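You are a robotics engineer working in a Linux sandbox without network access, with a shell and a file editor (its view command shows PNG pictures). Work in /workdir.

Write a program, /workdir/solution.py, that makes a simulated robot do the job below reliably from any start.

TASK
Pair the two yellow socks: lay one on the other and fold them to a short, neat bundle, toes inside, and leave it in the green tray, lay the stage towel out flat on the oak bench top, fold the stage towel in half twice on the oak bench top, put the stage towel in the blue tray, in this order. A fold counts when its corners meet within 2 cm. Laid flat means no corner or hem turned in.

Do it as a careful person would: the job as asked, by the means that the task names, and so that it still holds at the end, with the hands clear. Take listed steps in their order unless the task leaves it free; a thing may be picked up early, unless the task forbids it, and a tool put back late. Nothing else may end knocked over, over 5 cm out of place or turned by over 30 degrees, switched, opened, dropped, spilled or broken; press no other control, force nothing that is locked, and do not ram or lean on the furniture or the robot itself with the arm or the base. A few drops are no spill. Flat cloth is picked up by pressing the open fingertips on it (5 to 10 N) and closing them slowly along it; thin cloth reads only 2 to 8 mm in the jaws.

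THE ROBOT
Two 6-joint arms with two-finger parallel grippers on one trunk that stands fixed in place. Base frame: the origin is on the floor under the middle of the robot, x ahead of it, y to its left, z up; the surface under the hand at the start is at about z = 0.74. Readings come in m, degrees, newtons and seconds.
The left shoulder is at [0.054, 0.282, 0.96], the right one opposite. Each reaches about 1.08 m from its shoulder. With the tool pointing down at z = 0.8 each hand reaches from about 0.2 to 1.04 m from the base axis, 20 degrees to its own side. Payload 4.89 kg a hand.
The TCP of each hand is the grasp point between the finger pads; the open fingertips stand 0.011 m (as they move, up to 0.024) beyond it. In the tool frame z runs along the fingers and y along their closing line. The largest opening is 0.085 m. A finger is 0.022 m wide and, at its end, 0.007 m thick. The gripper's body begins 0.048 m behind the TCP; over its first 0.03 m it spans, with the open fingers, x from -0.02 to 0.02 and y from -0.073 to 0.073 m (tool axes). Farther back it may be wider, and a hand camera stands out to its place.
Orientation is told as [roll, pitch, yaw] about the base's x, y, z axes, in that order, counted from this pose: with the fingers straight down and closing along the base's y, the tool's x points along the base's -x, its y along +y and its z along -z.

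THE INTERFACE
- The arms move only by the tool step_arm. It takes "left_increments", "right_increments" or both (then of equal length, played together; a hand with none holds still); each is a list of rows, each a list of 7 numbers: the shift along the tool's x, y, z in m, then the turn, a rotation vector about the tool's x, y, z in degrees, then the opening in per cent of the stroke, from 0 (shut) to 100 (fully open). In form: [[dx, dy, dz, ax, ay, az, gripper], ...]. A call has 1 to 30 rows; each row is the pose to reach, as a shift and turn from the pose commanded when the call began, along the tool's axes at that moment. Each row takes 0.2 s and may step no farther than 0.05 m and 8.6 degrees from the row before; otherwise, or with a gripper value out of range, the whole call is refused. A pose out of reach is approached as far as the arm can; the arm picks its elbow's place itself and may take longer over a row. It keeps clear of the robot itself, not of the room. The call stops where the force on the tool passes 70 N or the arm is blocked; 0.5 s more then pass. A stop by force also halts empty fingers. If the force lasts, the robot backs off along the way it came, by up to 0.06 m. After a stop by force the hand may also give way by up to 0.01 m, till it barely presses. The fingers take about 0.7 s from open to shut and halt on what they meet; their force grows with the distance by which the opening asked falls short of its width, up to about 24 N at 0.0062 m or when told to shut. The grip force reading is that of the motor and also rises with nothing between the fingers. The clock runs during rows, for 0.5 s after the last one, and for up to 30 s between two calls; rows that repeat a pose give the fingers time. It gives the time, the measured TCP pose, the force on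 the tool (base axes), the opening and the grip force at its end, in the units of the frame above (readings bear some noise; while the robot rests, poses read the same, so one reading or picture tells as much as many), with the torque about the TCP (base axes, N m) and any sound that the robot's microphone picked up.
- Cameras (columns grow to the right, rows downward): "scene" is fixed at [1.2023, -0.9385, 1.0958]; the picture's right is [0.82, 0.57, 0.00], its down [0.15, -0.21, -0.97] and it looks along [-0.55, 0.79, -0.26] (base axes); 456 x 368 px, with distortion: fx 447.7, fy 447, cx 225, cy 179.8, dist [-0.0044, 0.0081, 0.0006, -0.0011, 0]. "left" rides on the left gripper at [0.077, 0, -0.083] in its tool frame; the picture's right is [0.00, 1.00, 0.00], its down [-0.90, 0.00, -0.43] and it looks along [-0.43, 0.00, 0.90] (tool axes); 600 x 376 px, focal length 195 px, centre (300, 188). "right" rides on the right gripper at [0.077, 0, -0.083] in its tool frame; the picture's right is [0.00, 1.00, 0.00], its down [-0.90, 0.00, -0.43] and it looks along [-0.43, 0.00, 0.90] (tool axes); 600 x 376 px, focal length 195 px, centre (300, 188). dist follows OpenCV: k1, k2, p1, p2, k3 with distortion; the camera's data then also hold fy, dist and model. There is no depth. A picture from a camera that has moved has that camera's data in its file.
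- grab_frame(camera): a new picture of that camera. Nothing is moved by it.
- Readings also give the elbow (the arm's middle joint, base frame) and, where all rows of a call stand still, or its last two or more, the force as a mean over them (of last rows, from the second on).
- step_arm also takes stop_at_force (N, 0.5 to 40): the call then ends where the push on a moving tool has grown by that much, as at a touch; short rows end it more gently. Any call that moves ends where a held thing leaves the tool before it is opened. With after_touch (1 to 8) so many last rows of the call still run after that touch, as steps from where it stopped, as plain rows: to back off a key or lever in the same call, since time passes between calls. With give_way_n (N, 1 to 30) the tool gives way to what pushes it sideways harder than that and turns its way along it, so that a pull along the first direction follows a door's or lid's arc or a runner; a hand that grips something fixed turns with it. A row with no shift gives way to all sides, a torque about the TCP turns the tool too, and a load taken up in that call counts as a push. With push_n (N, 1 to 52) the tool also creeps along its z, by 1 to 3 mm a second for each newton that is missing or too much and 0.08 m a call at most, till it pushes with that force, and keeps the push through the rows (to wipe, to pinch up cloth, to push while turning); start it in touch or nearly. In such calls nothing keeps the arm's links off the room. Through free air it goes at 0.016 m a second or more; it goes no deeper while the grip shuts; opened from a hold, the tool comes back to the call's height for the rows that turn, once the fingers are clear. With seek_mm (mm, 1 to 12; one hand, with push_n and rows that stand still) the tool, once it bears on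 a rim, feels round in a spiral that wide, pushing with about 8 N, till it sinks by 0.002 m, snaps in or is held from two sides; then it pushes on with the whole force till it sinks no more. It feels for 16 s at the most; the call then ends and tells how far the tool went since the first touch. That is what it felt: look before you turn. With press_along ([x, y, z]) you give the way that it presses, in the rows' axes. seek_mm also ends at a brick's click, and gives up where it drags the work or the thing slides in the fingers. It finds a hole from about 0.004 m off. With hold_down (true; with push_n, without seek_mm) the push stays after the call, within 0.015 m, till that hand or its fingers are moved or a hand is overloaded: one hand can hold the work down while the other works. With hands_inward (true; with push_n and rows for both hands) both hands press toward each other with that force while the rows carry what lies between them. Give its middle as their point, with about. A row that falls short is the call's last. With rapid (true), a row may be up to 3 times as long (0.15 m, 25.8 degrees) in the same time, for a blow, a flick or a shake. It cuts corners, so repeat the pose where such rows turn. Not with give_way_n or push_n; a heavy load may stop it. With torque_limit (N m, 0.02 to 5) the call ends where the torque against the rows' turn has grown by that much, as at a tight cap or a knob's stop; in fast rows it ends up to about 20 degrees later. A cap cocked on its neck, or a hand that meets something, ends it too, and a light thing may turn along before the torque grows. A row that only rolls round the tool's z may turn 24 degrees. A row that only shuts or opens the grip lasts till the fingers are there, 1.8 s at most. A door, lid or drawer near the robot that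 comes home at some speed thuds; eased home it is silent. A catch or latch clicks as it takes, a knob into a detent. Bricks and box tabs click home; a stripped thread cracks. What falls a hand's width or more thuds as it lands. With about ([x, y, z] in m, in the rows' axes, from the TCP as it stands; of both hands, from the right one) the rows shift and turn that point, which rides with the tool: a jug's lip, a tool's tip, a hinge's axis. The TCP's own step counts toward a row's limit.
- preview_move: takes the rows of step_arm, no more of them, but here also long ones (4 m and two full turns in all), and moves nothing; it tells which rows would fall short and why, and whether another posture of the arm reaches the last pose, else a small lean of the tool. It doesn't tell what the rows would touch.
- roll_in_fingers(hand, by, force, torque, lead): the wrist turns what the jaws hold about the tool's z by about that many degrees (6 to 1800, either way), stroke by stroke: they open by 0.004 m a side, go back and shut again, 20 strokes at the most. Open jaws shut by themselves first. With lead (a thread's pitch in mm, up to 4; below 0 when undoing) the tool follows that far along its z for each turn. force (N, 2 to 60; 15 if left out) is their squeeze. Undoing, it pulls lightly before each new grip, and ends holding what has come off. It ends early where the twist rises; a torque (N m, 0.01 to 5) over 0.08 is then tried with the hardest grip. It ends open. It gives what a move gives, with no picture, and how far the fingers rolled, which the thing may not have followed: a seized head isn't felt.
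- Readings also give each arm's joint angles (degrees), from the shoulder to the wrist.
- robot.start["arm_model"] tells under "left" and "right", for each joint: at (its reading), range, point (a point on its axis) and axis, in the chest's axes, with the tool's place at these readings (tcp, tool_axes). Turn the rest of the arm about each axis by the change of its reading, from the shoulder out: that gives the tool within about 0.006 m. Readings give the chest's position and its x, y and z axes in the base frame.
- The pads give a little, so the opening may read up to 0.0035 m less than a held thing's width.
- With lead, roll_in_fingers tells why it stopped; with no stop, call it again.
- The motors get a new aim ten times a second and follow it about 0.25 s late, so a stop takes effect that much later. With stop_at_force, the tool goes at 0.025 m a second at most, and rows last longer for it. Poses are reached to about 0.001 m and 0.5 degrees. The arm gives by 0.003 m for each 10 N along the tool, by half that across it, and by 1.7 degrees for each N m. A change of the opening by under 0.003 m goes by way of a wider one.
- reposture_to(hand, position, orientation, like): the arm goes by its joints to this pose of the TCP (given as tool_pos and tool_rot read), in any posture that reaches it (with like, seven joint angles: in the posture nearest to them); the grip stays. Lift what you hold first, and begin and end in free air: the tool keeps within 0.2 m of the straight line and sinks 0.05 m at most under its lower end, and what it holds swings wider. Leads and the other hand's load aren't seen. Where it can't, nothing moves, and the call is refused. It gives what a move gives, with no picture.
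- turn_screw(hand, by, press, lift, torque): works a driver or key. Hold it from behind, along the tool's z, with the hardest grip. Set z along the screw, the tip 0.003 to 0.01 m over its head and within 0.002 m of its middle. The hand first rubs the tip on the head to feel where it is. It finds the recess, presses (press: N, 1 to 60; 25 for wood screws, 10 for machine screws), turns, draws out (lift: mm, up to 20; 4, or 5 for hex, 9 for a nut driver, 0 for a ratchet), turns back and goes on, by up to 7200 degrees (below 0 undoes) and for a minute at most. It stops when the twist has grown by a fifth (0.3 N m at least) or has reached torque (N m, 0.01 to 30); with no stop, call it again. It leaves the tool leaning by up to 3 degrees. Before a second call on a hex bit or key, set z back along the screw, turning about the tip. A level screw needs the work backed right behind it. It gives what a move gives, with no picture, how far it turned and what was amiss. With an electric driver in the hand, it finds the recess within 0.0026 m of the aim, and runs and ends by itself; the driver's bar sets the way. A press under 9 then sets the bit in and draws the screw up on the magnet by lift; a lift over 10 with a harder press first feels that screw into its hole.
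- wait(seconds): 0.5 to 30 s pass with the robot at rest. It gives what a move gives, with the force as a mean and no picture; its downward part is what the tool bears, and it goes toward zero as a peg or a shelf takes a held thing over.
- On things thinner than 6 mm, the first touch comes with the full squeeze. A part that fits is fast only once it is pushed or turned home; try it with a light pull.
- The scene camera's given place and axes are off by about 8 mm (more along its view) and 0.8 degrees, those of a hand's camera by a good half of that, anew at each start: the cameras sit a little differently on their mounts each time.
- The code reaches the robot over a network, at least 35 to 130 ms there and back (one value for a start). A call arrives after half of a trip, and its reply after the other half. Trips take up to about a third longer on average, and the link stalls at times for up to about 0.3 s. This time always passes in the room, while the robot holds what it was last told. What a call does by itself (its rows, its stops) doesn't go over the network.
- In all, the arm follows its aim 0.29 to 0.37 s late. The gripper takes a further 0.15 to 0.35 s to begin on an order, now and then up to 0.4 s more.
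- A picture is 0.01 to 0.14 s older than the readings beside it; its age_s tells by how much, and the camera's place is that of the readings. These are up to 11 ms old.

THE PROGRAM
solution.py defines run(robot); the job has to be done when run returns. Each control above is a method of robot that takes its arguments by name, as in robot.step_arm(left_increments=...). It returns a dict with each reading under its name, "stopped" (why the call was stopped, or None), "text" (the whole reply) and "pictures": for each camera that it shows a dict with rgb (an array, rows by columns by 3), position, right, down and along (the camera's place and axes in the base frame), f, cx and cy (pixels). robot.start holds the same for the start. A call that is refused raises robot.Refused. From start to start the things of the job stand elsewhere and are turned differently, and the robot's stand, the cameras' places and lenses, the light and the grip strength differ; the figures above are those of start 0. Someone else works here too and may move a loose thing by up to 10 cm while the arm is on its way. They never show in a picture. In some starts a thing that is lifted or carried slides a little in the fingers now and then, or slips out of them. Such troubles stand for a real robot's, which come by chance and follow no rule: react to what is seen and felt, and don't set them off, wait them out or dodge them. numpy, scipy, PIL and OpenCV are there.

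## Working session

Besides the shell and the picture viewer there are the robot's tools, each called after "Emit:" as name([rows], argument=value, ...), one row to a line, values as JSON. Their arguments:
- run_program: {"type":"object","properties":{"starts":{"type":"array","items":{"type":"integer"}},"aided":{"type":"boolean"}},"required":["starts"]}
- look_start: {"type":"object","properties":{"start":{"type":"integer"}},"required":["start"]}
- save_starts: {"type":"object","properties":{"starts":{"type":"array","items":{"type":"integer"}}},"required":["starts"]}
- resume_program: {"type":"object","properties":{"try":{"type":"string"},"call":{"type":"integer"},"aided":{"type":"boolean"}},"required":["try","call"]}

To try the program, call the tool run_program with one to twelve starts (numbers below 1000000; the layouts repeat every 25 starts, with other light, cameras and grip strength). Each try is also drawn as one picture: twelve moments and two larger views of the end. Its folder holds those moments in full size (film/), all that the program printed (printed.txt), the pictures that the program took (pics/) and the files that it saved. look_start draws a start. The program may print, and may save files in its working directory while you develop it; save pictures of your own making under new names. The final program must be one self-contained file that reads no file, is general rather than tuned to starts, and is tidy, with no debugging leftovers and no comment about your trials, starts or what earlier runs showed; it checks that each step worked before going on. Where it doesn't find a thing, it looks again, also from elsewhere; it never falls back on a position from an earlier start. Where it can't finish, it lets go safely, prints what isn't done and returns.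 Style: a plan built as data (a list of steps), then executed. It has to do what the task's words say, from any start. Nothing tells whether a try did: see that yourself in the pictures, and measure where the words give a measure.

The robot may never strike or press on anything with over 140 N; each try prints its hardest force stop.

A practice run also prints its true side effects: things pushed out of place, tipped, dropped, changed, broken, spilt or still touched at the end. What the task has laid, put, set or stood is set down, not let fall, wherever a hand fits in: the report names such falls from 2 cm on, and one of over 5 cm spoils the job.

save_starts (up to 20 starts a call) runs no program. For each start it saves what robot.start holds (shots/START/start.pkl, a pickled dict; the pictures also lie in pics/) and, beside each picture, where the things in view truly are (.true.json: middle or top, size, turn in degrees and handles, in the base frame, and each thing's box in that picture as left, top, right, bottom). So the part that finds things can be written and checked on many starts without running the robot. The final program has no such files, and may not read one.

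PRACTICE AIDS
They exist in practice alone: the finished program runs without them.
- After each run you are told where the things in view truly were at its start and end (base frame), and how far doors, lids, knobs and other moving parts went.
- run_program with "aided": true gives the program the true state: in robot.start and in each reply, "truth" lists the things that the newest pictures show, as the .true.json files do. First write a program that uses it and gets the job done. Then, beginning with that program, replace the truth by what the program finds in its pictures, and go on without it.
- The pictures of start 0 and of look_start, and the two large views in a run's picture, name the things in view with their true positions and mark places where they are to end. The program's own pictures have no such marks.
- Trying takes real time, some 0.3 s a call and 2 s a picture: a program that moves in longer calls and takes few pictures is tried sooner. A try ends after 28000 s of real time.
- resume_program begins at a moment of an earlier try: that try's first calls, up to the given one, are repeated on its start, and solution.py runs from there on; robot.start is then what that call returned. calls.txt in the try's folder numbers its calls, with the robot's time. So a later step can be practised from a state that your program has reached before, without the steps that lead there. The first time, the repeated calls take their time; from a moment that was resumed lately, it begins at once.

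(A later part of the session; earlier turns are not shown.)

Emit:
run_program(starts=[4,32,58,0], aided=true)

```text
start 4: the program ran to its end; ended at 239 s after 110 calls; force stops 0; side effects: none; picture: runs/019_start4/film.png
truly, at the start (base frame, m): green tray inside top [0.924, -0.422, 0.744], turned -91.0 degrees; yellow sock middle [0.729, -0.055, 0.742]; yellow sock middle [0.891, -0.069, 0.743]; stage towel middle [0.808, 0.353, 0.767]; oak bench top top [0.949, -0.2, 0.74], turned -90.0 degrees; blue tray inside top [0.701, -0.424, 0.744], turned -88.0 degrees; grey basket middle [0.848, 0.371, 0.775], turned -91.0 degrees; blue tray middle [0.701, -0.424, 0.757], turned -88.0 degrees
truly, at the end (base frame, m): green tray inside top [0.924, -0.422, 0.744], turned -91.0 degrees; yellow sock middle [0.919, -0.403, 0.76]; yellow sock middle [0.923, -0.403, 0.76]; stage towel middle [0.692, -0.46, 0.757]; oak bench top top [0.949, -0.2, 0.74], turned -90.0 degrees; blue tray inside top [0.701, -0.424, 0.744], turned -88.0 degrees; blue tray middle [0.701, -0.424, 0.757], turned -88.0 degrees; grey basket middle [0.853, 0.374, 0.775], turned -91.0 degrees
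Not done: put the towel in the blue tray

start 32: the program ran to its end; ended at 234 s after 108 calls; force stops 0; side effects: none; picture: runs/019_start32/film.png
truly, at the start (base frame, m): green tray inside top [0.934, -0.515, 0.744], turned -91.0 degrees; yellow sock middle [0.68, -0.147, 0.742]; yellow sock middle [0.94, -0.188, 0.743]; stage towel middle [0.809, 0.252, 0.767]; oak bench top top [0.95, -0.3, 0.74], turned -90.0 degrees; blue tray inside top [0.696, -0.544, 0.744], turned -85.0 degrees; blue tray middle [0.696, -0.544, 0.757], turned -85.0 degrees; grey basket middle [0.822, 0.222, 0.775], turned -90.0 degrees
truly, at the end (base frame, m): green tray inside top [0.934, -0.515, 0.744], turned -91.0 degrees; yellow sock middle [0.917, -0.483, 0.758]; yellow sock middle [0.935, -0.485, 0.76]; stage towel middle [0.679, -0.543, 0.758]; oak bench top top [0.95, -0.3, 0.74], turned -90.0 degrees; blue tray inside top [0.696, -0.544, 0.744], turned -85.0 degrees; blue tray middle [0.696, -0.544, 0.757], turned -85.0 degrees; grey basket middle [0.822, 0.222, 0.775], turned -90.0 degrees
Not done: put the towel in the blue tray

start 58: the program ran to its end; ended at 267 s after 107 calls; force stops 0; side effects: none; picture: runs/019_start58/film.png
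truly, at the start (base frame, m): green tray inside top [0.934, -0.298, 0.744], turned -93.0 degrees; yellow sock middle [0.73, 0.052, 0.742]; yellow sock middle [0.94, 0.028, 0.743]; stage towel middle [0.808, 0.453, 0.767]; oak bench top top [0.949, -0.1, 0.74], turned -90.0 degrees; blue tray inside top [0.692, -0.326, 0.744], turned -90.0 degrees; grey basket middle [0.816, 0.458, 0.775], turned -87.0 degrees; blue tray middle [0.692, -0.326, 0.757], turned -90.0 degrees
truly, at the end (base frame, m): green tray inside top [0.934, -0.298, 0.744], turned -93.0 degrees; yellow sock middle [0.912, -0.324, 0.759]; yellow sock middle [0.909, -0.323, 0.759]; stage towel middle [0.804, 0.516, 0.764]; oak bench top top [0.949, -0.1, 0.74], turned -90.0 degrees; blue tray inside top [0.692, -0.326, 0.744], turned -90.0 degrees; blue tray middle [0.692, -0.326, 0.757], turned -90.0 degrees; grey basket middle [0.816, 0.458, 0.775], turned -87.0 degrees
lay the towel out flat: no room to take the towel
lay the towel out flat: no room to take the towel
lay the towel out flat: no room to take the towel
Not done: lay the towel out flat; fold the towel in half; fold the towel in half again; put the towel in the blue tray

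start 0: the program ran to its end; ended at 253 s after 114 calls; force stops 0; side effects: none; picture: runs/019_start0/film.png
truly, at the start (base frame, m): green tray inside top [0.943, -0.358, 0.744], turned -87.0 degrees; yellow sock middle [0.729, 0.008, 0.742]; yellow sock middle [0.891, 0.009, 0.743]; stage towel middle [0.809, 0.403, 0.768]; oak bench top top [0.949, -0.15, 0.74], turned -90.0 degrees; blue tray inside top [0.711, -0.433, 0.744], turned -89.0 degrees; grey basket middle [0.832, 0.406, 0.775], turned -94.0 degrees
truly, at the end (base frame, m): green tray inside top [0.943, -0.358, 0.744], turned -87.0 degrees; yellow sock middle [0.94, -0.333, 0.76]; yellow sock middle [0.944, -0.333, 0.759]; stage towel middle [0.691, -0.432, 0.761]; oak bench top top [0.949, -0.15, 0.74], turned -90.0 degrees; blue tray inside top [0.711, -0.433, 0.744], turned -89.0 degrees; blue tray middle [0.711, -0.433, 0.757], turned -89.0 degrees; grey basket middle [0.834, 0.406, 0.775], turned -94.0 degrees
Not done: put the towel in the blue tray
```

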